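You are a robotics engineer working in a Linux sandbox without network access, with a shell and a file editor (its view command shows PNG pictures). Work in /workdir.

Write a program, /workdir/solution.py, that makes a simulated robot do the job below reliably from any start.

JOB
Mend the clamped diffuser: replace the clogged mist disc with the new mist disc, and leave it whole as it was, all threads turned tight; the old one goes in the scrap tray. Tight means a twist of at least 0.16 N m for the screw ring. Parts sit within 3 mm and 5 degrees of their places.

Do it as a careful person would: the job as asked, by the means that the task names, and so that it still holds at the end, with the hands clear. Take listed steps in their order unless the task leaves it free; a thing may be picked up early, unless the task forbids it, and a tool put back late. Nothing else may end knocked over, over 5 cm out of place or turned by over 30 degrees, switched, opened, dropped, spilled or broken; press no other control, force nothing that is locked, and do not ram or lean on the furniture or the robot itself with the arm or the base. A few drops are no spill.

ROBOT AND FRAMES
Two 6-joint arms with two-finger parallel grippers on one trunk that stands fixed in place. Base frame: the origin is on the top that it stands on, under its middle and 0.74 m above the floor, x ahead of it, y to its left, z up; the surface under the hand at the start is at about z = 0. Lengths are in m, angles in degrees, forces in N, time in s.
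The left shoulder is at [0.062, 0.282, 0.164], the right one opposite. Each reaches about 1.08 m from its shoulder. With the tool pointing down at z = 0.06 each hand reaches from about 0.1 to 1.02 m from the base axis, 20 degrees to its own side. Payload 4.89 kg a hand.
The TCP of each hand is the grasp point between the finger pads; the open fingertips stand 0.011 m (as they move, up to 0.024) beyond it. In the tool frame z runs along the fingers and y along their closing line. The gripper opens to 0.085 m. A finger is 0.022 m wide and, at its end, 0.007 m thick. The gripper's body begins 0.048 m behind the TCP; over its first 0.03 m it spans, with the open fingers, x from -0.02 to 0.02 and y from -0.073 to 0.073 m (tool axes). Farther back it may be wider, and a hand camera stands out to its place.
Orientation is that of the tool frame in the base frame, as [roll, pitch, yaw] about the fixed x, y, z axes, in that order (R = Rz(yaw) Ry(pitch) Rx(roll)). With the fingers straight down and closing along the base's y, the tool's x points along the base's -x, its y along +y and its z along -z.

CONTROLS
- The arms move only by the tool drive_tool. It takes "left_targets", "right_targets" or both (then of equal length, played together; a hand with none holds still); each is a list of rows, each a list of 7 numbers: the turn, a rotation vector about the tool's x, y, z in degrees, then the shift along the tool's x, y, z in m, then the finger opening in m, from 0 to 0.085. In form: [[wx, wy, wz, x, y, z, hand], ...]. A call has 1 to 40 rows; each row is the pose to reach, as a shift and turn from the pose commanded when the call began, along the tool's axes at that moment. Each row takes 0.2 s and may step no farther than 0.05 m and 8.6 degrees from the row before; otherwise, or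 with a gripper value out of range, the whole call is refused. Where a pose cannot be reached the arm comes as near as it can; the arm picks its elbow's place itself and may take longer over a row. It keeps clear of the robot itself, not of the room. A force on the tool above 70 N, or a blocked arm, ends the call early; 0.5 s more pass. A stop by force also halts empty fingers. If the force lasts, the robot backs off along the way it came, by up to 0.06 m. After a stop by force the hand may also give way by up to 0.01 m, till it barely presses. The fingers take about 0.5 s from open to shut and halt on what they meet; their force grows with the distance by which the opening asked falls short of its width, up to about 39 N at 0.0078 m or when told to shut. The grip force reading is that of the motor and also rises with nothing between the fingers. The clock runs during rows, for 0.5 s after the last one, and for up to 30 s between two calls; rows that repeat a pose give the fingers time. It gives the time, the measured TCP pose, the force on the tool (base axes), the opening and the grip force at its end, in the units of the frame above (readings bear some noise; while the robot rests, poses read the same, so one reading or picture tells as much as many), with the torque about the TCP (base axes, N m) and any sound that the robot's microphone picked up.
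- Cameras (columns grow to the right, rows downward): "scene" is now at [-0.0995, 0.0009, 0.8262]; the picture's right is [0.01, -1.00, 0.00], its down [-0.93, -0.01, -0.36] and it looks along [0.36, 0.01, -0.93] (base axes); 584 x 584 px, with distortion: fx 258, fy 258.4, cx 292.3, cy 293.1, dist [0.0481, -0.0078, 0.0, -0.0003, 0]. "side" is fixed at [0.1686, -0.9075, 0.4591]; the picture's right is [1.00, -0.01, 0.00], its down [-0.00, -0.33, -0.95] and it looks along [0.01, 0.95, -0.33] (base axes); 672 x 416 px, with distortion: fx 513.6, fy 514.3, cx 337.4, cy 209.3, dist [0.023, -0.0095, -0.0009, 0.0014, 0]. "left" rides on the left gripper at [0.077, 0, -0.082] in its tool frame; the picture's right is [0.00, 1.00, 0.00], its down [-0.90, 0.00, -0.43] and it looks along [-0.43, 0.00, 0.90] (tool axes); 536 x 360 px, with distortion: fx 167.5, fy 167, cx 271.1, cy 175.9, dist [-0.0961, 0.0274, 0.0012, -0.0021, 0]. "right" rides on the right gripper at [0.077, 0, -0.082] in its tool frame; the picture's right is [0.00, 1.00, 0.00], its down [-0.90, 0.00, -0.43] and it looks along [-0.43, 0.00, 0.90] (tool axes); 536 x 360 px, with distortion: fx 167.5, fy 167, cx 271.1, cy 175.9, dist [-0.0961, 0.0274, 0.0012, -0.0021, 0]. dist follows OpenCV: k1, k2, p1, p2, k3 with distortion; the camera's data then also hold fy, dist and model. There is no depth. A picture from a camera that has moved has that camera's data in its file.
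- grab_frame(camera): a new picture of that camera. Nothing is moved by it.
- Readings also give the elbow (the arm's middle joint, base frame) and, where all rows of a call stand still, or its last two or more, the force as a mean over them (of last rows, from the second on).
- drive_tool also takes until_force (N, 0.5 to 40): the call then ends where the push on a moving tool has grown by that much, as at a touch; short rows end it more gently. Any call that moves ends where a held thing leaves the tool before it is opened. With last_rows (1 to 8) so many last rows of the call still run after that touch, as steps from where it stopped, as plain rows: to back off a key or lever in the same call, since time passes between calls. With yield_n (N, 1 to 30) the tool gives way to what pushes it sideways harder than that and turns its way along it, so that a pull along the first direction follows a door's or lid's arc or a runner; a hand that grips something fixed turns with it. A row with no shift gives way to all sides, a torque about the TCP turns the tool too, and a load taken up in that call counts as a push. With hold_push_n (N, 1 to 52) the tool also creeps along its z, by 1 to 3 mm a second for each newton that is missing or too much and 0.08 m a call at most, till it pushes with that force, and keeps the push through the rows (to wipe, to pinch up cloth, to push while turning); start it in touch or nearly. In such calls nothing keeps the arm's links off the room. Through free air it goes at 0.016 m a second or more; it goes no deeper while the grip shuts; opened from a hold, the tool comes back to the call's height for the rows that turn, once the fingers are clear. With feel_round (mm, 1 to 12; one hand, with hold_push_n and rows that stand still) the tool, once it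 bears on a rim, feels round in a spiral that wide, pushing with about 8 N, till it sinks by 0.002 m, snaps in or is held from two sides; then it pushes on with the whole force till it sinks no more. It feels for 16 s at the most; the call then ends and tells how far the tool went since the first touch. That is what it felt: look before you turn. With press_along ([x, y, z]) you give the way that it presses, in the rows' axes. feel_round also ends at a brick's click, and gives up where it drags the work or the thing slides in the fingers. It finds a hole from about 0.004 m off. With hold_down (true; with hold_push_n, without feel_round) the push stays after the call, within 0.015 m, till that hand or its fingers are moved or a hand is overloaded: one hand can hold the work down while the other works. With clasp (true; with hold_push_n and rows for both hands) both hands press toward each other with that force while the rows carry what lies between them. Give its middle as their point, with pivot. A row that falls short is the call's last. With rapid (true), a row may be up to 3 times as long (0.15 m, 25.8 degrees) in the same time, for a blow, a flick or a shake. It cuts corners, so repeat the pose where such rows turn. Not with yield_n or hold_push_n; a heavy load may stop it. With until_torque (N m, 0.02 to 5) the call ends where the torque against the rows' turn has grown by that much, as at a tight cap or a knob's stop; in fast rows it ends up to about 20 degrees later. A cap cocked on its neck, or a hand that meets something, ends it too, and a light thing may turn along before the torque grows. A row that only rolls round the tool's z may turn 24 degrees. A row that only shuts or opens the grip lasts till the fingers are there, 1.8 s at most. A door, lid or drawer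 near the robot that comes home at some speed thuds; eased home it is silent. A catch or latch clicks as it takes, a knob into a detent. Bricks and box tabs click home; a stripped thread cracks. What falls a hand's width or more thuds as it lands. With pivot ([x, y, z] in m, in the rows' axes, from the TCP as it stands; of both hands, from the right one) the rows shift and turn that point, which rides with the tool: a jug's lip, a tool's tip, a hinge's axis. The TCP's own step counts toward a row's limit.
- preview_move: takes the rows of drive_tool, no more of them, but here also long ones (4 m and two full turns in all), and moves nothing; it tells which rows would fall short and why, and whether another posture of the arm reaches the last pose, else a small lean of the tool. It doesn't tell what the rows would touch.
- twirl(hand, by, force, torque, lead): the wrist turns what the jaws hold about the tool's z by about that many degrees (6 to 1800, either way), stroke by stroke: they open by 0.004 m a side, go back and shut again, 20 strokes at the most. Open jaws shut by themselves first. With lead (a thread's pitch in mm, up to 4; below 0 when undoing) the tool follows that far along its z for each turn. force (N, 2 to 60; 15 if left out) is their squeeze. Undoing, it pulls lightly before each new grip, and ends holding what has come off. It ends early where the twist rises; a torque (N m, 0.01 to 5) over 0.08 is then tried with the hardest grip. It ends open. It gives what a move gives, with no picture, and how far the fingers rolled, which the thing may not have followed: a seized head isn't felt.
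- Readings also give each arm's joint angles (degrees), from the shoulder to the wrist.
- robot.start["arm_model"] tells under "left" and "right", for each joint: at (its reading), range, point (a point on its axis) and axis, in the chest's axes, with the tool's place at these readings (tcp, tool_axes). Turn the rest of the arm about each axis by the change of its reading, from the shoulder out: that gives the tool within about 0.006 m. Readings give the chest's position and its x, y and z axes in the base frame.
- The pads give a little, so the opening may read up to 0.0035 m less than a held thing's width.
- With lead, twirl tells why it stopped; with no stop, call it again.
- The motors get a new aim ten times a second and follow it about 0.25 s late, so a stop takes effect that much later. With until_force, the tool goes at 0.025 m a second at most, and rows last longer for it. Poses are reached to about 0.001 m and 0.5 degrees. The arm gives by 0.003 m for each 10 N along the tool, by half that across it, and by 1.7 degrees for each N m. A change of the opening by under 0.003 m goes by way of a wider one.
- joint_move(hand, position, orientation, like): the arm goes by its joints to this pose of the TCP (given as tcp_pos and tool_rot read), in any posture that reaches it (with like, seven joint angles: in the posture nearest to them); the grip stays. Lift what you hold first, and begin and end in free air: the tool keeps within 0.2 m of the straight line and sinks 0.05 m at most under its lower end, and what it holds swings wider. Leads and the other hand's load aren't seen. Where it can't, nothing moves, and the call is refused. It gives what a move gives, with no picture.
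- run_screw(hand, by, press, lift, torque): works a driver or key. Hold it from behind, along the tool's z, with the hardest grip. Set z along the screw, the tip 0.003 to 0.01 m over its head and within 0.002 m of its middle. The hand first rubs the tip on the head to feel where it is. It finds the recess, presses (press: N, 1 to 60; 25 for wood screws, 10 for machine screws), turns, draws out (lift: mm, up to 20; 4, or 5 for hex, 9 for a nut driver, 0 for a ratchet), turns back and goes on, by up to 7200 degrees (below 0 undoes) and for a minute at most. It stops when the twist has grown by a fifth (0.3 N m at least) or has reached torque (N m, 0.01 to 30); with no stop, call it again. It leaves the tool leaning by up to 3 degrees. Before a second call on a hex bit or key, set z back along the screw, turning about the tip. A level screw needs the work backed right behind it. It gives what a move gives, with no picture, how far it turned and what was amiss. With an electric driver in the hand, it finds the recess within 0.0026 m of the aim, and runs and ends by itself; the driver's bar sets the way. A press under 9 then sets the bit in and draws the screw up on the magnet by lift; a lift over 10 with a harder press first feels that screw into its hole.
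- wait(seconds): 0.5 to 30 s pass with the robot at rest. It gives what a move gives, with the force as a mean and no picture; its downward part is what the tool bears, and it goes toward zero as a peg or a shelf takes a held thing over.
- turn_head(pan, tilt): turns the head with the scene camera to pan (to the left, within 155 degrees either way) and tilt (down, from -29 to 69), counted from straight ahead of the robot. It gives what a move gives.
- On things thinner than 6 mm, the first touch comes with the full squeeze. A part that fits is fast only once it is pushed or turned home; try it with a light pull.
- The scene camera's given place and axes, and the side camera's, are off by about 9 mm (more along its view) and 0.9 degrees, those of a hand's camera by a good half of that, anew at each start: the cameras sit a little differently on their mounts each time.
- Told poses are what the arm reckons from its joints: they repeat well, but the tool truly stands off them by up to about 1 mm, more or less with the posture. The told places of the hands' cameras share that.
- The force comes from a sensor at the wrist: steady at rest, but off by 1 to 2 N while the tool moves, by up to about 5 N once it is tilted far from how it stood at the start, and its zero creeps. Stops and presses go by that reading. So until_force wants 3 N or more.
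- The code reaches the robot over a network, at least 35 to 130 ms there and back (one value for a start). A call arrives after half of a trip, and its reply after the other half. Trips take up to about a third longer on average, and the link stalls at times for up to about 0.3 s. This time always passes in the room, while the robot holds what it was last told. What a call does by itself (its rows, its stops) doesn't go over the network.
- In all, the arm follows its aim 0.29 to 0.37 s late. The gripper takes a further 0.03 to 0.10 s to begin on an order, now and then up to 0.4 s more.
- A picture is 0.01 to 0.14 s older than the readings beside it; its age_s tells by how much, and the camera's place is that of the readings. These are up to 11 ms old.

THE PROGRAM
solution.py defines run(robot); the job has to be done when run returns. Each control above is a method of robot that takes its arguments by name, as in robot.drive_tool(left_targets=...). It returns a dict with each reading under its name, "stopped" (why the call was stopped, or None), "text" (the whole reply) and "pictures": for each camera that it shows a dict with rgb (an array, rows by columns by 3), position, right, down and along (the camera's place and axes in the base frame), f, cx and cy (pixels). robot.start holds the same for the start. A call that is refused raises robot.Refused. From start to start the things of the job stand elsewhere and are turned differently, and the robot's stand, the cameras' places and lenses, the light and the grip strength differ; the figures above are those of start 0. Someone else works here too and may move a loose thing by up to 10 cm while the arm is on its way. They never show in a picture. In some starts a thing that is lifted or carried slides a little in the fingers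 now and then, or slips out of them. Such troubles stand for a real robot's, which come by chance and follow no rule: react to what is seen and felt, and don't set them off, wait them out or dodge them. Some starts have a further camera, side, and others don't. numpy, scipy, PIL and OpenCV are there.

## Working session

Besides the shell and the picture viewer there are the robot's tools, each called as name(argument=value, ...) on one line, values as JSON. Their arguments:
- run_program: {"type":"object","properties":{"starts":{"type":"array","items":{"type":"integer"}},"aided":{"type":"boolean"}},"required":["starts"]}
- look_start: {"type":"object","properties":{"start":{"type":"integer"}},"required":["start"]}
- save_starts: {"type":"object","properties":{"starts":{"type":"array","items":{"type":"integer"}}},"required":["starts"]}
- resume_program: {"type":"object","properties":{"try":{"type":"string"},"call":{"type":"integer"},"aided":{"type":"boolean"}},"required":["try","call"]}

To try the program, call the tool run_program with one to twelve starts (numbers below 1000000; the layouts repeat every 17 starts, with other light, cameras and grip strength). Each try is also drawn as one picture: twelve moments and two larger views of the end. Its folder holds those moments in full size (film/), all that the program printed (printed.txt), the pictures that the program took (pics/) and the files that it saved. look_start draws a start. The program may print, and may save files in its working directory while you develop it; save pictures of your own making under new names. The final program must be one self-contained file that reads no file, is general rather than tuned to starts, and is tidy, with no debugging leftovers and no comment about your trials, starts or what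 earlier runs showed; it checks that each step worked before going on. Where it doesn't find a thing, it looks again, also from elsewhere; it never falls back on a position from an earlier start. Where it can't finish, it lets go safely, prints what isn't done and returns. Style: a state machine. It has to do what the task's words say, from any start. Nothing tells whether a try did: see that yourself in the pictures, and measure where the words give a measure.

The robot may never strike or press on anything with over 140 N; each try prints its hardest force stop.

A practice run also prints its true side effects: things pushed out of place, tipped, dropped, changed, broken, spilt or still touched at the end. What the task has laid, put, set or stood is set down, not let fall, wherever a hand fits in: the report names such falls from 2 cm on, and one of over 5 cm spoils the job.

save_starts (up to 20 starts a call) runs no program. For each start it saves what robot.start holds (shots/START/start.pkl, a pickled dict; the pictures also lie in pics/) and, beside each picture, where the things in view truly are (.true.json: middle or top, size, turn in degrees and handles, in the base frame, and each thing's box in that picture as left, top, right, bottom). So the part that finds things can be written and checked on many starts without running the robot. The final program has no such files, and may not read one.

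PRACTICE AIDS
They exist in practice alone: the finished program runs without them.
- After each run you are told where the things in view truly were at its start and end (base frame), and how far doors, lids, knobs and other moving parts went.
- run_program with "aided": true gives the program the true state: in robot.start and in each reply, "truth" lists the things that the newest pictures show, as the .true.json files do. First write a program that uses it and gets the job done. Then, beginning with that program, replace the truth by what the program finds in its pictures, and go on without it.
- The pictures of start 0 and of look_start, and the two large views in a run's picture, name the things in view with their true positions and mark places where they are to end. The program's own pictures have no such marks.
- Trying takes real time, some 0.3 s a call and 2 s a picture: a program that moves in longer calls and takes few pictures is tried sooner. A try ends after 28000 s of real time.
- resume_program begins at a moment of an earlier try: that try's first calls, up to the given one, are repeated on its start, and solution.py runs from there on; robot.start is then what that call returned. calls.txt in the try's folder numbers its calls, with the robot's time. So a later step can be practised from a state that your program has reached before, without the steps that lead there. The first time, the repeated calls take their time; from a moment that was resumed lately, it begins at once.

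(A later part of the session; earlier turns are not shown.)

```bash
cd /workdir/work; cat p5_job.py; cat dev.py
```

```text
# ----------------------------------------------------------------------- job

OUTWARD = (95, 70, 120, 45, 145, 20)
VIEWPOINTS = ((0.42, 0.22, 0.38, (0, -140)), (0.21, 0.13, 0.35, (-115, -10)))
MOST_TRIES = 7


class Job:
    """The states of the job; each can be entered again and returns the next one."""

    def __init__(self, robot):
        self.robot = robot
        self.room = Room()
        self.hands = {side: Hand(robot, side, self.room) for side in SIGN}
        self.hand = self.hands["left"]
        self.favoured = "left"
        self.diffuser = None
        self.tray = None
        self.places = {}
        self.surveys = 0
        self.ring_is_on = True

    # ---- finding things

    def survey(self):
        """Views from high up by both hands, from other points each time; they also map the room."""
        aside = 0.05 * min(self.surveys, 1) * level(137.0 * self.surveys)
        self.surveys += 1
        for hand in self.hands.values():
            hand.rise(0.33)
        for hand in sorted(self.hands.values(), key=lambda hand: -SIGN[hand.side] * hand.position[1]):
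            hand.rest(20)
        views = []
        for hand in self.hands.values():
            sign, taken = SIGN[hand.side], []
            for x, y, z, wrists in VIEWPOINTS:
                for wrist in wrists:
                    hand.travel(upright(hand.side, aside + [x, sign * y, z], sign * wrist))
                    taken.append((hand.look(), dict(self.room.arms)))
            hand.rest(OUTWARD[0])
            if hand.camera.table_colour is None:
                hand.camera.learn_table([view for view, _ in taken])
            for view, arms in taken:
                self.room.carve(view, arms)
                views.append(view)
        return views

    def look_around(self):
        """Views to all sides from above the place where the hand is."""
        hand, views = self.hand, []
        hand.rise(0.2)
        hand.grip(WIDE_OPEN)
        for wrist in (0, -115, 115):
            with suppress(Trouble):
                hand.travel(upright(hand.side, hand.position, wrist))
                views.append(hand.look())
        return views

    def search(self, part, widely):
        """The places on the table where a missing part may be."""
        views = self.survey() if widely else self.look_around()
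        places = likely_places(views, part.colour, part.radius, 0.7 * part.height)
        return [place for place in places if np.linalg.norm(place - self.diffuser) > 0.05][:3]

    def note_place(self, part, foot, others=()):
        self.places[part] = [foot, *others]
        self.room.posts[part.name] = (*foot[:2], part.radius, foot[2] + part.height)

    def note_diffuser(self, foot):
        self.diffuser = foot
        self.room.posts.update(plate=(*foot[:2], 0.072, 0.008), clamp=(*foot[:2], 0.058, 0.04),
                               body=(*foot[:2], 0.043, NECK_TOP))

    def note_tray(self, middle):
        self.tray = middle + TRAY_FLOOR * UP
        self.room.posts["tray"] = (*middle[:2], 1.15 * TRAY_RADIUS, TRAY_RIM)

    def wrists_round(self, z, count):
        """Evenly spread wrist angles with most room for the working hand at height z over the diffuser."""
        hand = self.hand
        sets = [first + np.arange(count) * 90.0 for first in np.arange(-160.0, 161 - 90 * (count - 1), 5)]
        gaps = [self.room.clearance(hand.side, [upright(hand.side, self.diffuser + z * UP, wrist) for wrist in wrists],
                                    hand.opening, ignore=self.beneath(self.diffuser)).min() for wrists in sets]
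        return sets[np.argmax(np.minimum(gaps, AMPLE) - 1e-5 * np.abs(np.mean(sets, axis=1)))]

    def calibrate(self):
        """Calibrates the working hand's camera; the hand then knows the diffuser's place exactly."""
        hand = self.hand
        hand.grip(WIDE_OPEN)
        hand.travel(upright(hand.side, self.diffuser + 0.25 * UP))
        views = [hand.look()]
        guess, _ = locate(views, BODY, self.diffuser, LEVEL, (0.035, 0.035))
        for wrist in self.wrists_round(0.18, 4):
            hand.travel(upright(hand.side, guess + 0.18 * UP, wrist))
            views.append(hand.look())
        foot, quality = calibrate(views, guess)
        if quality < SEEN:
            hand.camera.mount = np.zeros(6)
            raise Trouble("the diffuser is not where it seemed to be")
        hand.diffuser = foot

    def inspect(self, part):
        """How far a part stands off its seat, seen from two sides; None if it is not there."""
        hand, views = self.hand, []
        seat = hand.diffuser + part.seat * UP
        z = part.seat + part.height + 0.045
        poses = [upright(hand.side, hand.diffuser + z * UP, wrist) for wrist in self.wrists_round(z, 2)]
        for pose in sorted(poses, key=lambda pose: abs(pose[3] - hand.pose[3])):
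            hand.travel(pose)
            views.append(hand.look())
        found, quality = locate(views, part.circles, seat + 0.004 * UP, np.eye(3), (0.005, 0.005, 0.008))
        if quality < SEEN:
            return None
        self.note_place(part, found)
        return found - seat

    # ---- choosing hands, poses and spots

    def beneath(self, foot):
        """The names of the things that stand at this very place."""
        return [name for name, (x, y, _, _) in self.room.posts.items() if np.hypot(x - foot[0], y - foot[1]) < 0.015]

    def roomiest(self, side, part, foot, leans=(0,), outward=None):
        """The best pose for holding a part at foot, and the room that it leaves."""
        hand = self.hands[side]
        wrists = np.arange(-150.0, 151.0, 15.0)
        poses = np.array([grasp_pose(part, foot, heading(side, foot) + wrist, lean) for lean in leans for wrist in wrists])
        other = None if outward is None else resting_pose(OTHER[side], outward)
        gaps = np.min([self.room.clearance(side, way, 2 * part.radius + SLACK, None, self.beneath(foot), other)
                       for way in (poses, [hover_pose(part, pose) for pose in poses])], axis=0)
        twist = np.abs(poses[:, 3] - heading(side, foot) - (hand.pose[3] - heading(side, hand.pose)) / 2)
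        merits = np.minimum(gaps, AMPLE) - 2e-5 * twist - 0.008 * (poses[:, 4] != 0) - 3e-4 * np.abs(poses[:, 4])
        for failed in hand.unreached:
            if np.linalg.norm(failed[:2] - foot[:2]) < 0.04:
                merits -= 0.006 + 0.02 * (np.abs(poses[:, 3:] - failed[3:]) < [35, 6]).all(1)
        return poses[merits.argmax()], merits.max()

    def favour(self, part, goal):
        """Favours the hand with more room for a part at goal, or else the one nearer to the diffuser."""
        self.favoured = max(SIGN, key=lambda side: self.roomiest(side, part, goal, outward=OUTWARD[0])[1]
                            + 0.007 * (SIGN[side] * self.diffuser[1] > 0))

    def use(self, side, outward=OUTWARD[0]):
        """Makes a hand the working one, with the other arm turned out of its way."""
        hand, other = self.hands[side], self.hands[OTHER[side]]
        if hand.diffuser is None and outward != OUTWARD[0]:
            self.use(side)
        if other.outward != outward:
            if hand.outward is None:
                hand.rest(20)
            other.rest(outward)
        self.hand = hand
        if hand.diffuser is None:
            self.calibrate()

    def choose_grasp(self, part, foot):
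        """Takes the hand with most room at a part for the working one, and gives its grasp."""
        choices = []
        for side in SIGN:
            for rank, outward in enumerate(OUTWARD):
                pose, merit = self.roomiest(side, part, foot, (0, -12, 12, -24, 24) if foot[2] < 0.02 else (0,), outward)
                choices.append((merit - 0.0005 * rank - 0.007 * (side != self.favoured), merit, side, outward, pose))
        _, merit, side, outward, pose = max(choices, key=lambda choice: choice[0])
        if merit < -0.03:
            self.places[part].pop(0)
            raise Trouble(f"no hand has room to take the {part.name}")
        self.use(side, outward)
        return pose

    def free_spot(self):
        """A bare spot near the diffuser for the load, where the favoured hand can take it up again."""
        hand, part = self.hand, self.hand.load
        spots = self.room.points[::2, ::2, 0].reshape(-1, 3)
        gaps = np.minimum(self.room.bare[::2, ::2].ravel(), self.room.distance(spots + 0.005 * UP)) - part.radius
        merits = np.minimum(gaps, 0.045) - 0.12 * np.linalg.norm(spots - self.diffuser, axis=1)
        choices = []
        for index in [index for index in np.argsort(-merits) if gaps[index] > 0.012][:80]:
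            pose, merit = self.roomiest(hand.side, part, spots[index], (round(hand.pose[4]),))
            _, later = self.roomiest(self.favoured, part, spots[index], outward=OUTWARD[0])
            choices.append((merits[index] + merit + later, spots[index], pose))
        if not choices:
            raise Trouble(f"there is no free spot for the {part.name}")
        return max(choices, key=lambda choice: choice[0])[1:]

    # ---- handling parts

    def approach(self, part, foot):
        """Brings the open fingers round a part near foot; gives its foot, or None if it is not there."""
        pose = self.choose_grasp(part, foot)
        hand = self.hand
        hand.rise(foot[2] + part.height + 0.03)
        hand.grip(2 * part.radius + SLACK)
        hand.travel(hover_pose(part, pose))
        seen = hand.see(part, foot, 0.03)
        if seen is None:
            self.places[part].pop(0)
            return None
        self.note_place(part, seen)
        if np.linalg.norm(seen - foot) > 0.012:
            return None
        pose = grasp_pose(part, seen, *pose[3:])
        hand.follow([hover_pose(part, pose)])
        if not hand.follow([pose], 0.005, until_force=2 * TOUCH):
            hand.unreached.append(pose)
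        elif foot[2] > TRAY_RIM or hand.see(part, seen, 0.003, GLIMPSED) is not None:
            return seen
        hand.follow([hover_pose(part, pose)], 0.01)
        return None

    def reach(self, part):
        """Brings the open fingers round a part, wherever it has got to; gives its foot."""
        searches = 0
        for _ in range(8):
            if not self.places.get(part):
                self.room.posts.pop(part.name, None)
                self.places[part] = self.search(part, widely=searches > 0)
                searches += 1
            elif (foot := self.approach(part, self.places[part][0])) is not None:
                return foot
        raise Trouble(f"the {part.name} was not found")

    def lift(self, part, foot):
        """Shuts the fingers on a part that stands at foot and lifts it clear."""
        hand = self.hand
        hand.grip(2 * part.radius - SQUEEZE)
        if not hand.grips(part):
            raise Trouble(f"the fingers missed the {part.name}")
        hand.load, hand.hold = part, (foot - hand.position) @ hand.frame * [1, 0, 1]
        self.room.posts.pop(part.name, None)
        tops = [self.room.posts[name][3] for name in self.beneath(foot)]
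        if not hand.follow([shifted(hand.pose, (max([foot[2], *tops]) + 0.02 - foot[2]) * UP)], 0.008):
            raise Trouble(f"the {part.name} did not come free")

    def take(self, part, goal):
        """Gets a part into an upright hand that has room at goal, setting it down in between if need be."""
        self.favour(part, goal)
        for _ in range(3):
            if self.hand.load is not part:
                self.lift(part, self.reach(part))
            side = self.hand.side
            if abs(self.hand.pose[4]) < 3 and (side == self.favoured or self.roomiest(side, part, goal)[1] > 0.002):
                return
            self.set_aside()
        raise Trouble(f"the {part.name} could not be brought to its place")

    def let_go(self, foot):
        hand, part = self.hand, self.hand.load
        hand.load = None
        hand.grip(2 * part.radius + SLACK)
        self.note_place(part, foot)
        hand.follow([hover_pose(part, hand.pose)], 0.01)

    def set_down(self, foot, pose):
        """Stands the load on a surface."""
        hand, part = self.hand, self.hand.load
        hand.travel(shifted(pose, 0.016 * UP))
        hand.lower(0.026)
        if hand.position[2] > pose[2] + 0.012:
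            self.room.posts[f"thing at {foot}"] = (*foot[:2], 0.02, hand.load_foot[2])
            raise Trouble(f"something is under the {part.name}")
        self.let_go(foot)

    def set_aside(self):
        self.set_down(*self.free_spot())

    def insert(self, part, rest):
        """Brings a part down onto the diffuser until its foot is at height rest, and lets go."""
        self.take(part, self.diffuser + rest * UP)
        hand = self.hand
        top = max(self.room.posts[name][3] for name in self.beneath(self.diffuser))
        pose, _ = self.roomiest(hand.side, part, hand.diffuser + rest * UP)
        hand.travel(shifted(pose, (top + 0.016 - rest) * UP))
        self.places[part].insert(0, hand.diffuser + rest * UP)
        hand.watch_load()
        for _ in range(2):
            hand.follow([np.r_[hand.position + hand.diffuser + (top + 0.005) * UP - hand.load_foot, pose[3:]]], 0.004)
        hand.lower(top + 0.005 - rest + 0.007)
        hand.watch_load()
        if hand.load_foot[2] > rest + 0.002:
            hand.drive(np.zeros((3, 6)), hold_push_n=8, feel_round=3)
            hand.watch_load()
        self.let_go(hand.load_foot)

    def require_seated(self, part):
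        offset = self.inspect(part)
        if offset is None or np.linalg.norm(offset[:2]) > 0.0025 or abs(offset[2]) > 0.0015:
            raise Trouble(f"the {part.name} does not sit in its place")

    def undo_ring(self):
        """Unscrews the ring and lifts it off."""
        self.reach(RING)
        hand = self.hand
        for _ in range(4):
            hand.twirl(-1260)
            if "come off" in hand.stopped:
                self.ring_is_on = False
                self.note_place(RING, hand.diffuser + (RING.seat + THREAD_LENGTH) * UP)
                self.lift(RING, hand.position - RING.grasp * UP)
                return
        raise Trouble("the screw ring does not come off")

    # ---- states

    def find_things(self):
        """finding the diffuser, the tray and the new disc"""
        views = self.survey()
        diffusers = likely_places(views, "white", BODY[0].radius, 0.1)
        trays = likely_places(views, "red", TRAY_RADIUS, TRAY_RIM / 2)
        discs = likely_places(views, NEW_DISC.colour, NEW_DISC.radius, 0.7 * NEW_DISC.height)
        if not diffusers or not trays:
            raise Trouble("the diffuser or the tray was not seen")
        self.note_diffuser(diffusers[0])
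        self.note_tray(trays[0])
        if discs:
            self.note_place(NEW_DISC, discs[0], discs[1:3])
        self.note_place(CHIMNEY, self.diffuser + CHIMNEY.seat * UP)
        self.room.map_clutter()
        self.favour(CHIMNEY, self.diffuser + CHIMNEY.seat * UP)
        self.use(self.favoured)
        self.note_diffuser(self.hand.diffuser)
        for part in (CHIMNEY, RING, OLD_DISC):
            self.note_place(part, self.diffuser + part.seat * UP)
        return self.remove_chimney

    def remove_chimney(self):
        """taking off the chimney"""
        self.take(CHIMNEY, self.diffuser + CHIMNEY.seat * UP)
        self.set_aside()
        return self.remove_ring

    def remove_ring(self):
        """unscrewing the ring"""
        if self.ring_is_on:
            self.undo_ring()
        self.take(RING, self.diffuser + RING.seat * UP)
        self.set_aside()
        return self.scrap_old_disc

    def scrap_old_disc(self):
        """putting the clogged disc in the scrap tray"""
        self.take(OLD_DISC, self.tray)
        hand = self.hand
        for _ in range(3):
            pose, _ = self.roomiest(hand.side, OLD_DISC, self.tray)
            hand.travel(shifted(pose, 0.08 * UP))
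            trays = likely_places([hand.look()], "red", TRAY_RADIUS, TRAY_RIM / 2)
            if not trays:
                self.set_aside()
                for middle in likely_places(self.survey(), "red", TRAY_RADIUS, TRAY_RIM / 2)[:1]:
                    self.note_tray(middle)
                raise Trouble("the tray is not where it was")
            if np.linalg.norm(trays[0][:2] - self.tray[:2]) < 0.02:
                break
            self.note_tray(trays[0])
        self.set_down(self.tray, pose)
        if hand.see(OLD_DISC, self.tray, 0.02) is None:
            raise Trouble("the clogged disc is not seen in the tray")
        return self.insert_new_disc

    def insert_new_disc(self):
        """putting in the new disc"""
        self.insert(NEW_DISC, NEW_DISC.seat)
        self.require_seated(NEW_DISC)
        return self.set_on_ring

    def set_on_ring(self):
        """setting the ring on its thread"""
        if self.ring_is_on:
            self.undo_ring()
        self.insert(RING, RING.seat + THREAD_LENGTH)
        offset = self.inspect(RING)
        if offset is None or np.linalg.norm(offset[:2]) > 0.003 or offset[2] > THREAD_LENGTH + 0.003:
            raise Trouble("the screw ring does not rest on its thread")
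        return self.tighten_ring

    def tighten_ring(self):
        """tightening the ring"""
        self.ring_is_on = True
        foot = self.reach(RING)
        hand = self.hand
        hand.follow([shifted(hand.pose, (hand.diffuser - hand.position) * [1, 1, 0])])
        stops = 0
        for _ in range(6):
            hand.twirl(1260, torque=TIGHT)
            stops = stops + 1 if "torque asked for" in hand.stopped else 0
            if stops == 2:
                break
        hand.follow([hover_pose(RING, hand.pose)], 0.01)
        offset = self.inspect(RING)
        if offset is None or stops < 2 or abs(offset[2]) > 0.0012:
            return self.set_on_ring
        return self.replace_chimney

    def replace_chimney(self):
        """putting back the chimney"""
        self.insert(CHIMNEY, CHIMNEY.seat)
        self.require_seated(CHIMNEY)
        return None

    # ---- running

    def free_hand(self):
        """After trouble: draws back from whatever the fingers are at, keeping a load."""
        hand = self.hand
        with suppress(Trouble, self.robot.Refused):
            if not hand.load:
                hand.grip(min(max(hand.opening, hand.width + SLACK), WIDE_OPEN))
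            hand.rise(min(hand.position[2] + 0.03, HIGH_Z))

    def withdraw(self):
        """Sets down what is still held and takes the hands clear."""
        for _ in range(3):
            with suppress(Trouble, self.robot.Refused):
                if self.hand.load:
                    self.set_aside()
                self.hand.rest(20)
                return
            self.free_hand()

    def run(self):
        states = [self.find_things, self.remove_chimney, self.remove_ring, self.scrap_old_disc,
                  self.insert_new_disc, self.set_on_ring, self.tighten_ring, self.replace_chimney]
        state, tries = states[0], Counter()
        while state and tries[state] < MOST_TRIES:
            tries[state] += 1
            try:
                state = state()
            except (Trouble, self.robot.Refused) as trouble:
                print(f"While {state.__doc__}: {trouble}.")
                self.free_hand()
        self.withdraw()
        if state:
            print("Not done: " + "; ".join(left.__doc__ for left in states[states.index(state):]) + ".")
        else:
            print("The diffuser is mended.")


def run(robot):
    Job(robot).run()


# ==== dev hooks
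import pickle, time, sys, traceback, builtins
np.set_printoptions(suppress=True, linewidth=200, precision=4)
_LOG = open('log.txt', 'w'); _S = {'clock': 0, 'n': 0, 'truth': {}}
def log(*a): builtins.print('%5.0f' % _S['clock'], *a, file=_LOG, flush=True)
def print(*a):
    log('PRINT', *a)
    if a != _S.get('last'): builtins.print(*[str(x)[:130] for x in a])
    _S['last'] = a
def _r(x):
    if isinstance(x, Part): return x.name
    if isinstance(x, np.ndarray): return str(x.round(4))
    if isinstance(x, (tuple, list)): return '(' + ', '.join(_r(y) for y in x[:6]) + ')'
    if isinstance(x, float): return '%.4f' % x
    if isinstance(x, (View, Circle)): return '.'
    return getattr(x, '__name__', None) or str(x)
def _wrap(owner, name, args=True):
    f = getattr(owner, name)
    def g(self, *a, **k):
        t = time.process_time()
        try: r = f(self, *a, **k)
        except Trouble as e: log(name, _r(a), 'TROUBLE', e); raise
        log(name, getattr(self, 'side', ''), _r(a) if args else '', '->', _r(r), 'cpu%.1f' % (time.process_time() - t)); return r
    g.__doc__ = f.__doc__; g.__name__ = name; setattr(owner, name, g)
for _n in ('inspect', 'choose_grasp', 'free_spot', 'search', 'find_things', 'remove_chimney', 'remove_ring', 'scrap_old_disc', 'insert_new_disc', 'set_on_ring', 'tighten_ring', 'replace_chimney'):
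    if hasattr(Job, _n): _wrap(Job, _n)
_note = Hand.note
def _note2(self, reply):
    _S['clock'] = reply.get('clock', 0); self.reply = reply
    snd = [l for l in reply.get('text', '').split('\n') if 'sound' in l.lower() or 'feel' in l.lower() or 'felt' in l.lower()]
    if reply.get('stopped') or snd: log('   stop', self.side, reply.get(f'{self.side}_tcp_pos'), reply.get(f'{self.side}_ft_force'), reply.get(f'{self.side}_opening'), (reply.get('stopped') or '').replace('the force on the tool changed by as much as was asked','touch').split('; the comm')[0][:150], reply.get('fingers rolled', ''), str(snd)[:300] if snd else '')
    _note(self, reply)
Hand.note = _note2
_follow = Hand.follow
def _follow2(self, corners, step=0.035, **k):
    r = _follow(self, corners, step, **k); e = self.pose - corners[-1]
    if not r and not self.stopped or (r and np.linalg.norm(e[:3]) > 0.005): log('   follow', self.side, r, corners[-1], 'err', e, [l[:250] for l in self.reply['text'].split('\n') if 'short' in l or 'reach' in l])
    return r
Hand.follow = _follow2
_look = Hand.look
def _look2(self):
    r = self.robot.grab_frame(camera=self.side); _S['n'] += 1; tag = sys._getframe(1).f_code.co_name
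    pickle.dump({'pic': r['pictures'][self.side], 'side': self.side, 'truth': r.get('truth', []), 'arms': dict(self.room.arms), 'mount': self.camera.mount.copy(), 'table': self.camera.table_colour, 'load': self.load and self.load.name, 'hold': self.hold, 'pose': self.pose, 'diffuser': self.diffuser}, open('%03d_%s.pkl' % (_S['n'], tag), 'wb'))
    for t in r.get('truth', []):
        if 'centre' in t and t['name'] in ('mist disc', 'clogged mist disc', 'screw ring', 'diffuser chimney', 'scrap tray'):
            v = (t['centre'], t.get('tilt')); o = _S['truth'].get(t['name'])
            if o is None or np.linalg.norm(np.subtract(o[0], v[0])) > 0.0005: log('      truth', _S['n'], t['name'], v)
            _S['truth'][t['name']] = v
    return View(r['pictures'][self.side], self.camera)
Hand.look = _look2
_locate = locate
def locate(views, circles, foot, ways, extents):
    r = _locate(views, circles, foot, ways, extents)
    if sys._getframe(1).f_code.co_name != '<listcomp>' and len(extents) < 3 or len(views) > 1: log('   locate', _S['n'], sys._getframe(1).f_code.co_name, r[0], 'd', ((r[0] - foot) * 1000).round(1), 'q%.2f' % r[1])
    return r
_cal = calibrate
def calibrate(views, guess):
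    r = _cal(views, guess); log('   calib', r[0], 'q%.2f' % r[1], (views[0].camera.mount * 1000).round(1)); return r
def run(robot):
    job = Job(robot)
    try: job.run()
    except Exception: log(traceback.format_exc()); builtins.print(traceback.format_exc()[-300:])
    pickle.dump({'clutter': job.room.clutter.astype(np.float16), 'bare': job.room.bare, 'posts': job.room.posts}, open('room.pk', 'wb'))
```

```bash
cd /workdir; cat runs/014_start8/log.txt | cut -c1-220; ls runs/014_start8 | head -80
```

```text
   10       truth 1 mist disc ([0.108, 0.187, 0.009], 0)
   10       truth 1 diffuser chimney ([0.12, 0.05, 0.108], 0)
   21       truth 4 screw ring ([0.12, 0.05, 0.09], 0)
   39       truth 7 scrap tray ([0.17, -0.23, 0.013], 0)
   59    follow left True [  0.1292   0.0499   0.25   -58.5571   0.    ] err [ 0.0052 -0.0006 -0.0007  0.0571  0.    ] []
   59    locate 9 calibrate [0.1236 0.0474 0.    ] d [-5.7 -2.4  0. ] q0.72
   76    calib [0.1195 0.05   0.    ] q0.63 [ -3.2  -0.6  -4.4 -10.4  -4.1  -3.3]
   76 find_things  () -> remove_chimney cpu6.1
   76 choose_grasp  (chimney, [0.1195 0.05   0.076 ]) -> [0.1195 0.05   0.107  0.0792 0.    ] cpu0.1
   84    locate 14 see [0.1195 0.0504 0.076 ] d [0.  0.4 0. ] q0.82
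   94 free_spot  () -> ([ 0.22 -0.06  0.  ], [  0.22    -0.06     0.031  -26.2076   0.    ]) cpu1.3
  101    stop left [0.2216, -0.06, 0.0311] [0.3, 0.0, 0.9] 0.06 stopped in row 11 (left hand): touch  
  102    stop left [0.2209, -0.0597, 0.0311] [0.4, 0.2, 1.0] 0.06 stopped in row 4 (left hand): touch  
  106 remove_chimney  () -> remove_ring cpu1.8
  106 choose_grasp  (screw ring, [0.1195 0.05   0.079 ]) -> [0.1195 0.05   0.1075 0.0792 0.    ] cpu0.1
  111       truth 15 diffuser chimney ([0.221, -0.06, 0.032], 0)
  111       truth 15 clogged mist disc ([0.12, 0.05, 0.089], 0)
  111    locate 15 see [0.1197 0.0504 0.079 ] d [0.2 0.4 0. ] q0.87
  214    stop left [0.12, 0.0505, 0.1195] [-0.1, -0.5, -0.2] 0.046 it has come off its thread and is still held -360.0 
  217 free_spot  () -> ([0.02 0.16 0.  ], [0.02   0.16   0.0285 6.8771 0.    ]) cpu1.2
  225    stop left [0.0203, 0.1593, 0.0292] [-0.9, -0.1, 0.3] 0.046 stopped in row 10 (left hand): touch  
  226    stop left [0.0204, 0.1596, 0.0289] [-0.8, -0.1, -0.3] 0.046 stopped in row 3 (left hand): touch  
  229 remove_ring  () -> scrap_old_disc cpu1.8
  229 choose_grasp  (clogged disc, [0.1195 0.05   0.08  ]) -> [  0.1195   0.05     0.1135 -14.9208   0.    ] cpu0.2
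  235       truth 16 screw ring ([0.021, 0.16, 0.011], 0)
  235    locate 16 see [0.119  0.0506 0.08  ] d [-0.5  0.6  0. ] q0.71
  245       truth 17 clogged mist disc ([0.171, -0.232, 0.094], 1)
  252    stop left [0.1697, -0.2318, 0.0371] [-0.6, -0.5, 0.9] 0.0236 stopped in row 11 (left hand): touch  
  253    stop left [0.1697, -0.2321, 0.0371] [-0.8, -0.6, 1.1] 0.0236 stopped in row 3 (left hand): touch  
  256       truth 18 clogged mist disc ([0.171, -0.232, 0.013], 0)
  256    locate 18 see [ 0.1697 -0.232   0.004 ] d [-0.2 -0.3  0. ] q0.88
  256 scrap_old_disc  () -> insert_new_disc cpu2.4
  278    locate 19 calibrate [0.1233 0.0473 0.    ] d [ 3.9 -2.6  0. ] q0.93
  294    calib [0.1206 0.0503 0.    ] q0.82 [ 2.6  2.8  0.3 -4.8 -4.3 -1.2]
  294 choose_grasp  (new disc, [0.1089 0.186  0.    ]) -> [ 0.1089  0.186   0.0335 57.6562  0.    ] cpu4.2
  304    locate 24 see [0.1081 0.1881 0.    ] d [-0.8  2.1  0. ] q1.00
  308    locate 25 see [0.1083 0.1881 0.    ] d [0.2 0.  0. ] q0.92
  314       truth 26 mist disc ([0.12, 0.05, 0.111], 0)
  314    locate 26 watch_load [0.1204 0.0507 0.1017] d [ 0.2 -0.1 -0.5] q0.71
  319    stop right [0.1203, 0.05, 0.1141] [0.0, 0.6, -0.5] 0.0236 stopped in row 9 (right hand): touch  
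  320    stop right [0.1203, 0.0501, 0.1141] [0.4, 0.6, 0.2] 0.0236 stopped in row 3 (right hand): touch  
  320       truth 27 mist disc ([0.12, 0.05, 0.089], 0)
  320    locate 27 watch_load [0.1208 0.0506 0.0795] d [-0.1  0.  -0. ] q0.72
  329    locate 29 inspect [0.1206 0.0502 0.0801] d [-0.  -0.1 -3.9] q0.84
  329 inspect  (new disc) -> [-0.     -0.0001  0.0001] cpu0.4
  329 insert_new_disc  () -> set_on_ring cpu5.1
  338 choose_grasp  (screw ring, [0.02 0.16 0.  ]) -> [  0.02     0.16     0.0285 -68.1229   0.    ] cpu0.3
  350    locate 30 see [0.0205 0.1598 0.    ] d [ 0.5 -0.2  0. ] q0.96
  354    locate 31 see [0.0205 0.1601 0.    ] d [0.  0.3 0. ] q0.96
  361       truth 32 screw ring ([0.12, 0.05, 0.125], 0)
  361    locate 32 watch_load [0.1198 0.0498 0.1139] d [ 0.2 -0.1 -0.3] q0.72
  367    stop left [0.1198, 0.0502, 0.1149] [0.0, 0.1, 1.1] 0.0452 stopped in row 11 (left hand): touch  
  368    stop left [0.1198, 0.0502, 0.1149] [-0.3, 0.0, 0.7] 0.0452 stopped in row 3 (left hand): touch  
  368       truth 33 screw ring ([0.12, 0.05, 0.096], 0)
  368    locate 33 watch_load [0.1202 0.0501 0.0855] d [ 0.1 -0.1  0. ] q0.71
  378    locate 35 inspect [0.1198 0.05   0.0848] d [ 0.3 -0.   1.8] q0.83
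  378 inspect  (screw ring) -> [ 0.0003 -0.      0.0058] cpu0.3
  378 set_on_ring  () -> tighten_ring cpu1.3
  378 choose_grasp  (screw ring, [0.1198 0.05   0.0848]) -> [0.1198 0.05   0.1133 0.1221 0.    ] cpu0.1
  380    locate 36 see [0.1197 0.0503 0.0848] d [-0.1  0.4  0. ] q0.87
  461    stop left [0.1196, 0.0499, 0.107] [-0.8, -0.2, -0.3] 0.0684 the twist at the wrist rose to the torque asked for 1054.0 
  474    stop left [0.1197, 0.0499, 0.1072] [-0.3, -0.1, 0.3] 0.068 the twist at the wrist rose to the torque asked for 0.0 
  478       truth 37 screw ring ([0.12, 0.05, 0.09], 0)
  482    locate 38 inspect [0.1199 0.05   0.0791] d [ 0.4  0.  -3.9] q0.72
  482 inspect  (screw ring) -> [0.0004 0.     0.0001] cpu0.4
  482 tighten_ring  () -> replace_chimney cpu0.9
  482 choose_grasp  (chimney, [ 0.22 -0.06  0.  ]) -> [  0.22    -0.06     0.031  -26.2076   0.    ] cpu0.3
  486    locate 39 see [ 0.221  -0.0596  0.    ] d [1.  0.4 0. ] q0.93
  492    locate 40 see [ 0.2203 -0.0588  0.    ] d [-0.6  0.8  0. ] q0.85
  499       truth 41 diffuser chimney ([0.119, 0.05, 0.15], 0)
  499    locate 41 watch_load [0.1187 0.0503 0.1174] d [-0.   0.4  0. ] q0.78
  506    stop left [0.1202, 0.0488, 0.107] [-0.5, -0.3, 1.0] 0.06 stopped in row 18 (left hand): touch  
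  508    stop left [0.1201, 0.0487, 0.107] [-0.7, -0.5, 1.1] 0.06 stopped in row 3 (left hand): touch  
  508       truth 42 diffuser chimney ([0.12, 0.049, 0.108], 0)
  508    locate 42 watch_load [0.1199 0.0492 0.0753] d [-0.   0.2 -0.9] q0.73
  513       truth 43 diffuser chimney ([0.12, 0.048, 0.108], 0)
  517    locate 44 inspect [0.1199 0.0487 0.0761] d [ 0.5 -1.2 -3.9] q0.84
  517 inspect  (chimney) -> [ 0.0005 -0.0012  0.0001] cpu0.5
  517 replace_chimney  () -> None cpu2.2
  523 PRINT The diffuser is mended.
001_survey.pkl
002_survey.pkl
003_survey.pkl
004_survey.pkl
005_survey.pkl
006_survey.pkl
007_survey.pkl
008_survey.pkl
009_calibrate.pkl
010_calibrate.pkl
011_calibrate.pkl
012_calibrate.pkl
013_calibrate.pkl
014_see.pkl
015_see.pkl
016_see.pkl
017_scrap_old_disc.pkl
018_see.pkl
019_calibrate.pkl
020_calibrate.pkl
021_calibrate.pkl
022_calibrate.pkl
023_calibrate.pkl
024_see.pkl
025_see.pkl
026_watch_load.pkl
027_watch_load.pkl
028_inspect.pkl
029_inspect.pkl
030_see.pkl
031_see.pkl
032_watch_load.pkl
033_watch_load.pkl
034_inspect.pkl
035_inspect.pkl
036_see.pkl
037_inspect.pkl
038_inspect.pkl
039_see.pkl
040_see.pkl
041_watch_load.pkl
042_watch_load.pkl
043_inspect.pkl
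044_inspect.pkl
calls.txt
film
film.png
log.txt
pics
printed.txt
room.pk
solution.py
```

```bash
cd /workdir; grep -H -E "TROUBLE|follow|PRINT|feel|felt" runs/014_*/log.txt | cut -c1-260; ls start0; cat start0/pics/000_scene.true.json 2>/dev/null | head -50; ls shots | head -50
```

```text
runs/014_start0/log.txt:  536 PRINT The diffuser is mended.
runs/014_start1/log.txt:  568 PRINT The diffuser is mended.
runs/014_start12/log.txt:  497 PRINT The diffuser is mended.
runs/014_start2/log.txt:  549 PRINT The diffuser is mended.
runs/014_start4/log.txt:  612 PRINT The diffuser is mended.
runs/014_start5/log.txt:  584 PRINT The diffuser is mended.
runs/014_start6/log.txt:  488 PRINT The diffuser is mended.
runs/014_start7/log.txt:  633 PRINT The diffuser is mended.
runs/014_start8/log.txt:   59    follow left True [  0.1292   0.0499   0.25   -58.5571   0.    ] err [ 0.0052 -0.0006 -0.0007  0.0571  0.    ] []
runs/014_start8/log.txt:  523 PRINT The diffuser is mended.
runs/014_start9/log.txt:  498 PRINT The diffuser is mended.
pics
0
1
10
11
12
13
14
15
16
17
18
19
2
20
21
22
23
24
25
26
27
28
3
4
5
6
7
8
9
```

```bash
cd /workdir; ls shots/0/pics; cat shots/0/pics/000_side.true.json | head -150; cat runs/014_start8/calls.txt | sed -n 1,200p | cut -c1-150 | head -30
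```

```text
000_left.json
000_left.png
000_left.true.json
000_right.json
000_right.png
000_right.true.json
000_scene.json
000_scene.png
000_scene.true.json
000_side.json
000_side.png
000_side.true.json
{"time_s": 0.0, "things": [{"name": "mist disc", "centre": [0.049, 0.184, 0.009], "size": [0.024, 0.024, 0.018], "yaw": -109.0, "tilt": 0, "foot_top_z": [0.0, 0.018], "box": [277, 233, 287, 243]}, {"name": "diffuser chimney", "centre": [0.12, 0.05, 0.108], "size": [0.06, 0.06, 0.064], "yaw": -90.0, "tilt": 0, "foot_top_z": [0.076, 0.14], "box": [294, 200, 325, 235]}, {"name": "scrap tray", "top": [0.17, -0.23, 0.004], "size": [0.124, 0.094], "yaw": -94.0}, {"name": "kitchen roll", "centre": [0.51, 0.36, 0.115], "size": [0.112, 0.112, 0.23], "yaw": -50.0, "tilt": 0, "foot_top_z": [0.0, 0.23], "box": [448, 125, 496, 154]}, {"name": "leaflet", "centre": [0.377, -0.037, 0.133], "size": [0.42, 0.193, 0.265], "yaw": -88.0, "tilt": 0, "foot_top_z": [0.0, 0.265], "box": [379, 128, 540, 354]}]}1 1.4 s drive_tool
2 3.9 s drive_tool
3 6.8 s drive_tool
4 9.5 s drive_tool
5 9.5 s grab_frame
6 14.4 s drive_tool
7 14.5 s grab_frame
8 17.0 s drive_tool
9 17.1 s grab_frame
10 21.2 s drive_tool
11 21.2 s grab_frame
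12 28.2 s drive_tool
13 31.7 s drive_tool
14 31.8 s grab_frame
15 36.6 s drive_tool
16 36.7 s grab_frame
17 39.3 s drive_tool
18 39.3 s grab_frame
19 43.4 s drive_tool
20 43.5 s grab_frame
21 50.4 s drive_tool
22 59.2 s drive_tool
23 59.3 s grab_frame
24 64.6 s drive_tool
25 64.6 s grab_frame
26 68.3 s drive_tool
27 68.4 s grab_frame
28 72.1 s drive_tool
29 72.1 s grab_frame
30 75.8 s drive_tool
```

View /workdir/runs/014_start8/film.png

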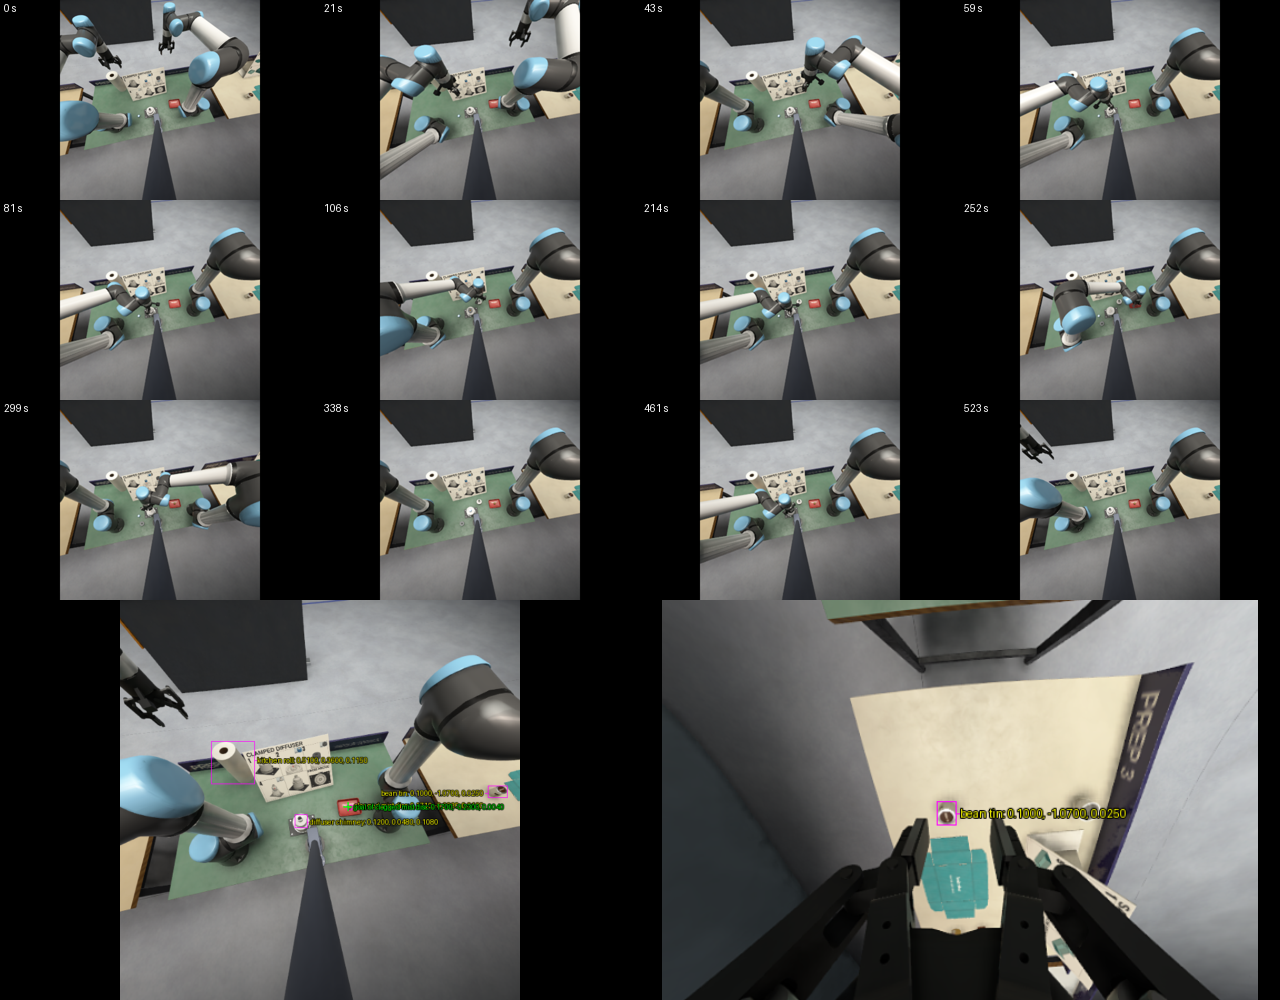

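```bash
cd /workdir; for s in 0 1 2 4 5 6 7 9 12; do echo == $s; grep -E "choose_grasp  \(chimney|free_spot" runs/014_start$s/log.txt | sed -n '1,2p;$p' | cut -c1-170; tail -14 runs/014_start$s/log.txt | grep -E "stop|watch_load|truth|inspect  " | cut -c1-150; done
```

```text
== 0
   76 choose_grasp  (chimney, [0.1204 0.0498 0.076 ]) -> [0.1204 0.0498 0.107  0.2015 0.    ] cpu0.1
   94 free_spot  () -> ([ 0.2  -0.08  0.  ], [  0.2     -0.08     0.031  -29.4019   0.    ]) cpu1.5
  494 choose_grasp  (chimney, [ 0.2  -0.08  0.  ]) -> [  0.2     -0.08     0.031  -29.4019   0.    ] cpu0.3
  512       truth 41 diffuser chimney ([0.121, 0.051, 0.149], 1)
  512    locate 41 watch_load [0.1215 0.0506 0.1176] d [-0.   0.1  0.6] q0.76
  519    stop left [0.1209, 0.0495, 0.1066] [1.0, -0.2, 0.2] 0.0595 stopped in row 18 (left hand): touch  
  520    stop left [0.1204, 0.0496, 0.1065] [0.2, -0.1, 0.4] 0.0595 stopped in row 3 (left hand): touch  
  520       truth 42 diffuser chimney ([0.12, 0.05, 0.108], 0)
  520    locate 42 watch_load [0.1204 0.0497 0.076 ] d [ 0.  -0.1  0. ] q0.81
  530 inspect  (chimney) -> [-0.0005 -0.0004  0.0005] cpu0.6
== 1
   76 choose_grasp  (chimney, [0.1193 0.0504 0.076 ]) -> [0.1193 0.0504 0.107  0.0846 0.    ] cpu0.1
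   96 free_spot  () -> ([0.26 0.1  0.  ], [ 0.26    0.1     0.031  -7.1951  0.    ]) cpu1.0
  525 choose_grasp  (chimney, [0.256  0.0249 0.    ]) -> [ 0.256   0.0249  0.031  29.0803  0.    ] cpu0.4
  543       truth 46 diffuser chimney ([0.119, 0.05, 0.148], 0)
  543    locate 46 watch_load [0.1186 0.0511 0.1161] d [-0.   0.5 -0.2] q0.79
  551    stop left [0.1192, 0.0492, 0.1076] [-0.1, -0.5, 1.0] 0.0595 stopped in row 18 (left hand): touch  
  552    stop left [0.1194, 0.0493, 0.1076] [0.2, -0.3, 1.1] 0.0595 stopped in row 4 (left hand): touch  
  552       truth 47 diffuser chimney ([0.12, 0.049, 0.108], 0)
  552    locate 47 watch_load [0.1194 0.0497 0.0757] d [-0.  0.  0.] q0.79
  562 inspect  (chimney) -> [ 0.0002 -0.0011  0.0002] cpu0.4
== 2
   75 choose_grasp  (chimney, [0.1201 0.15   0.076 ]) -> [ 0.1201  0.15    0.107  26.5217  0.    ] cpu0.1
   93 free_spot  () -> ([-0.02  0.12  0.  ], [ -0.02     0.12     0.031  -49.3632   0.    ]) cpu1.4
  508 choose_grasp  (chimney, [-0.02  0.12  0.  ]) -> [  -0.02      0.12      0.031  -124.3632    0.    ] cpu0.3
  525       truth 42 diffuser chimney ([0.12, 0.15, 0.149], 0)
  525    locate 42 watch_load [0.1197 0.1504 0.1172] d [ 0.3  0.2 -0.1] q0.73
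  532    stop left [0.1196, 0.1489, 0.1075] [0.0, 0.1, 0.7] 0.0601 stopped in row 18 (left hand): touch  
  534    stop left [0.1199, 0.1493, 0.1074] [-0.5, 0.3, 0.2] 0.0601 stopped in row 3 (left hand): touch  
  534       truth 43 diffuser chimney ([0.12, 0.15, 0.108], 0)
  534    locate 43 watch_load [0.12   0.1497 0.076 ] d [-0.  -0.  -0.1] q0.75
  544 inspect  (chimney) -> [-0.0003 -0.0004  0.0007] cpu0.4
== 4
   78 choose_grasp  (chimney, [ 0.081  -0.1498  0.076 ]) -> [  0.081   -0.1498   0.107  130.9183   0.    ] cpu0.1
   98 free_spot  () -> ([ 0.22 -0.1   0.  ], [ 0.22  -0.1    0.031 86.439  0.   ]) cpu1.2
  567 choose_grasp  (chimney, [ 0.22 -0.1   0.  ]) -> [ 0.22  -0.1    0.031 71.439  0.   ] cpu0.3
  586       truth 45 diffuser chimney ([0.081, -0.15, 0.149], 0)
  586    locate 45 watch_load [ 0.0828 -0.1505  0.1169] d [ 1.4 -0.5 -0.7] q0.69
  594    stop right [0.0802, -0.1491, 0.1076] [-0.1, 0.8, -0.1] 0.06 stopped in row 19 (right hand): touch  
  595    stop right [0.0803, -0.149, 0.1075] [0.1, 0.7, 0.0] 0.06 stopped in row 3 (right hand): touch  
  595       truth 46 diffuser chimney ([0.08, -0.149, 0.108], 0)
  595    locate 46 watch_load [ 0.0816 -0.1492  0.0755] d [-0.2  0.1 -0.3] q0.72
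  605 inspect  (chimney) -> [0.0003 0.0008 0.0003] cpu0.6
== 5
   74 choose_grasp  (chimney, [0.0703 0.1502 0.076 ]) -> [0.0703 0.1502 0.107  1.9445 0.    ] cpu0.1
   93 free_spot  () -> ([-0.08  0.16  0.  ], [ -0.08     0.16     0.031  -61.3142   0.    ]) cpu1.4
  542 choose_grasp  (chimney, [-0.08  0.16  0.  ]) -> [  -0.08      0.16      0.031  -106.3142    0.    ] cpu0.3
  559       truth 43 diffuser chimney ([0.07, 0.149, 0.15], 1)
  559    locate 43 watch_load [0.0697 0.1491 0.1179] d [-0.4 -0.2  0.5] q0.80
  567    stop left [0.0709, 0.1503, 0.1069] [0.0, 0.0, 0.5] 0.06 stopped in row 18 (left hand): touch  
  568    stop left [0.0709, 0.1504, 0.1069] [0.2, 0.2, 0.7] 0.06 stopped in row 3 (left hand): touch  
  568       truth 44 diffuser chimney ([0.071, 0.15, 0.108], 0)
  568    locate 44 watch_load [0.0711 0.1502 0.0762] d [ 0.5  0.3 -0.4] q0.74
  578 inspect  (chimney) -> [ 0.0008 -0.0001  0.0003] cpu0.5
== 6
   76 choose_grasp  (chimney, [0.1209 0.0516 0.076 ]) -> [0.1209 0.0516 0.107  0.4208 0.    ] cpu0.1
   95 free_spot  () -> ([0.   0.14 0.  ], [  0.       0.14     0.031  -44.1936   0.    ]) cpu1.3
  447 choose_grasp  (chimney, [0.   0.14 0.  ]) -> [  0.       0.14     0.031  -59.1936   0.    ] cpu0.2
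  464       truth 38 diffuser chimney ([0.12, 0.051, 0.15], 1)
  464    locate 38 watch_load [0.1206 0.0527 0.1174] d [-0.   0.5 -0.1] q0.75
  471    stop left [0.1218, 0.0502, 0.1067] [-0.1, 0.4, 1.5] 0.0592 stopped in row 18 (left hand): touch  
  473    stop left [0.1217, 0.0503, 0.1066] [0.4, 0.2, 1.1] 0.0592 stopped in row 4 (left hand): touch  
  473       truth 39 diffuser chimney ([0.121, 0.05, 0.108], 0)
  473    locate 39 watch_load [0.1214 0.0511 0.0752] d [-0.   0.3 -0.3] q0.52
  482 inspect  (chimney) -> [ 0.0008 -0.0005  0.0004] cpu0.5
== 7
   76 choose_grasp  (chimney, [0.1197 0.1504 0.076 ]) -> [ 0.1197  0.1504  0.107  11.5169  0.    ] cpu0.1
   95 free_spot  () -> ([0.2  0.02 0.  ], [  0.2      0.02     0.031  -37.2771   0.    ]) cpu1.2
  590 choose_grasp  (chimney, [0.2  0.02 0.  ]) -> [  0.2      0.02     0.031  -82.2771   0.    ] cpu0.3
  608       truth 45 diffuser chimney ([0.119, 0.15, 0.149], 0)
  608    locate 45 watch_load [0.1193 0.1502 0.116 ] d [-0.  -0.  -0.4] q0.79
  616    stop left [0.1196, 0.1508, 0.1072] [1.2, -1.2, 2.5] 0.0593 stopped in row 18 (left hand): touch  
  617    stop left [0.1202, 0.1505, 0.1073] [0.6, -0.7, 2.3] 0.0593 stopped in row 3 (left hand): touch  
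  617       truth 46 diffuser chimney ([0.121, 0.15, 0.108], 0)
  617    locate 46 watch_load [0.1205 0.1504 0.0758] d [0.2 0.1 0.2] q0.76
  623       truth 47 diffuser chimney ([0.12, 0.15, 0.108], 0)
  627 inspect  (chimney) -> [0.0006 0.0001 0.0004] cpu0.6
== 9
   77 choose_grasp  (chimney, [ 0.1308 -0.1002  0.076 ]) -> [  0.1308  -0.1002   0.107  128.3593   0.    ] cpu0.1
   94 free_spot  () -> ([0.24 0.   0.  ], [ 0.24    0.      0.031  79.7487  0.    ]) cpu1.4
  455 choose_grasp  (chimney, [0.24 0.   0.  ]) -> [ 0.24    0.      0.031  19.7487  0.    ] cpu0.3
  473       truth 37 diffuser chimney ([0.13, -0.101, 0.149], 0)
  473    locate 37 watch_load [ 0.1302 -0.1014  0.1166] d [ 0.6 -0.8 -0.6] q0.83
  481    stop right [0.1312, -0.098, 0.1077] [0.7, 0.6, 0.5] 0.06 stopped in row 18 (right hand): touch  
  482    stop right [0.1311, -0.0981, 0.1077] [0.8, 0.3, 0.3] 0.06 stopped in row 4 (right hand): touch  
  482       truth 38 diffuser chimney ([0.13, -0.099, 0.108], 0)
  482    locate 38 watch_load [ 0.1313 -0.0998  0.0756] d [ 0.2 -0.3  0. ] q0.77
  492 inspect  (chimney) -> [0.0003 0.0004 0.0001] cpu0.5
== 12
   79 choose_grasp  (chimney, [0.0701 0.0997 0.076 ]) -> [  0.0701   0.0997   0.107  -48.4674   0.    ] cpu0.1
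  100 free_spot  () -> ([-0.06  0.18  0.  ], [ -0.06     0.18     0.031  -86.6055   0.    ]) cpu0.9
  455 choose_grasp  (chimney, [-0.06  0.18  0.  ]) -> [  -0.06      0.18      0.031  -116.6055    0.    ] cpu0.3
  471       truth 36 diffuser chimney ([0.07, 0.101, 0.149], 0)
  471    locate 36 watch_load [0.0709 0.1007 0.1166] d [ 0.4  0.1 -0.1] q0.85
  479    stop left [0.07, 0.0989, 0.1075] [0.4, -0.2, 1.4] 0.0587 stopped in row 19 (left hand): touch  
  480    stop left [0.07, 0.099, 0.1075] [0.5, -0.1, 0.8] 0.0587 stopped in row 3 (left hand): touch  
  480       truth 37 diffuser chimney ([0.07, 0.1, 0.108], 0)
  480    locate 37 watch_load [0.0703 0.0995 0.0763] d [ 0.  0. -0.] q0.76
  490 inspect  (chimney) -> [-0.0004  0.      0.0007] cpu0.5
```

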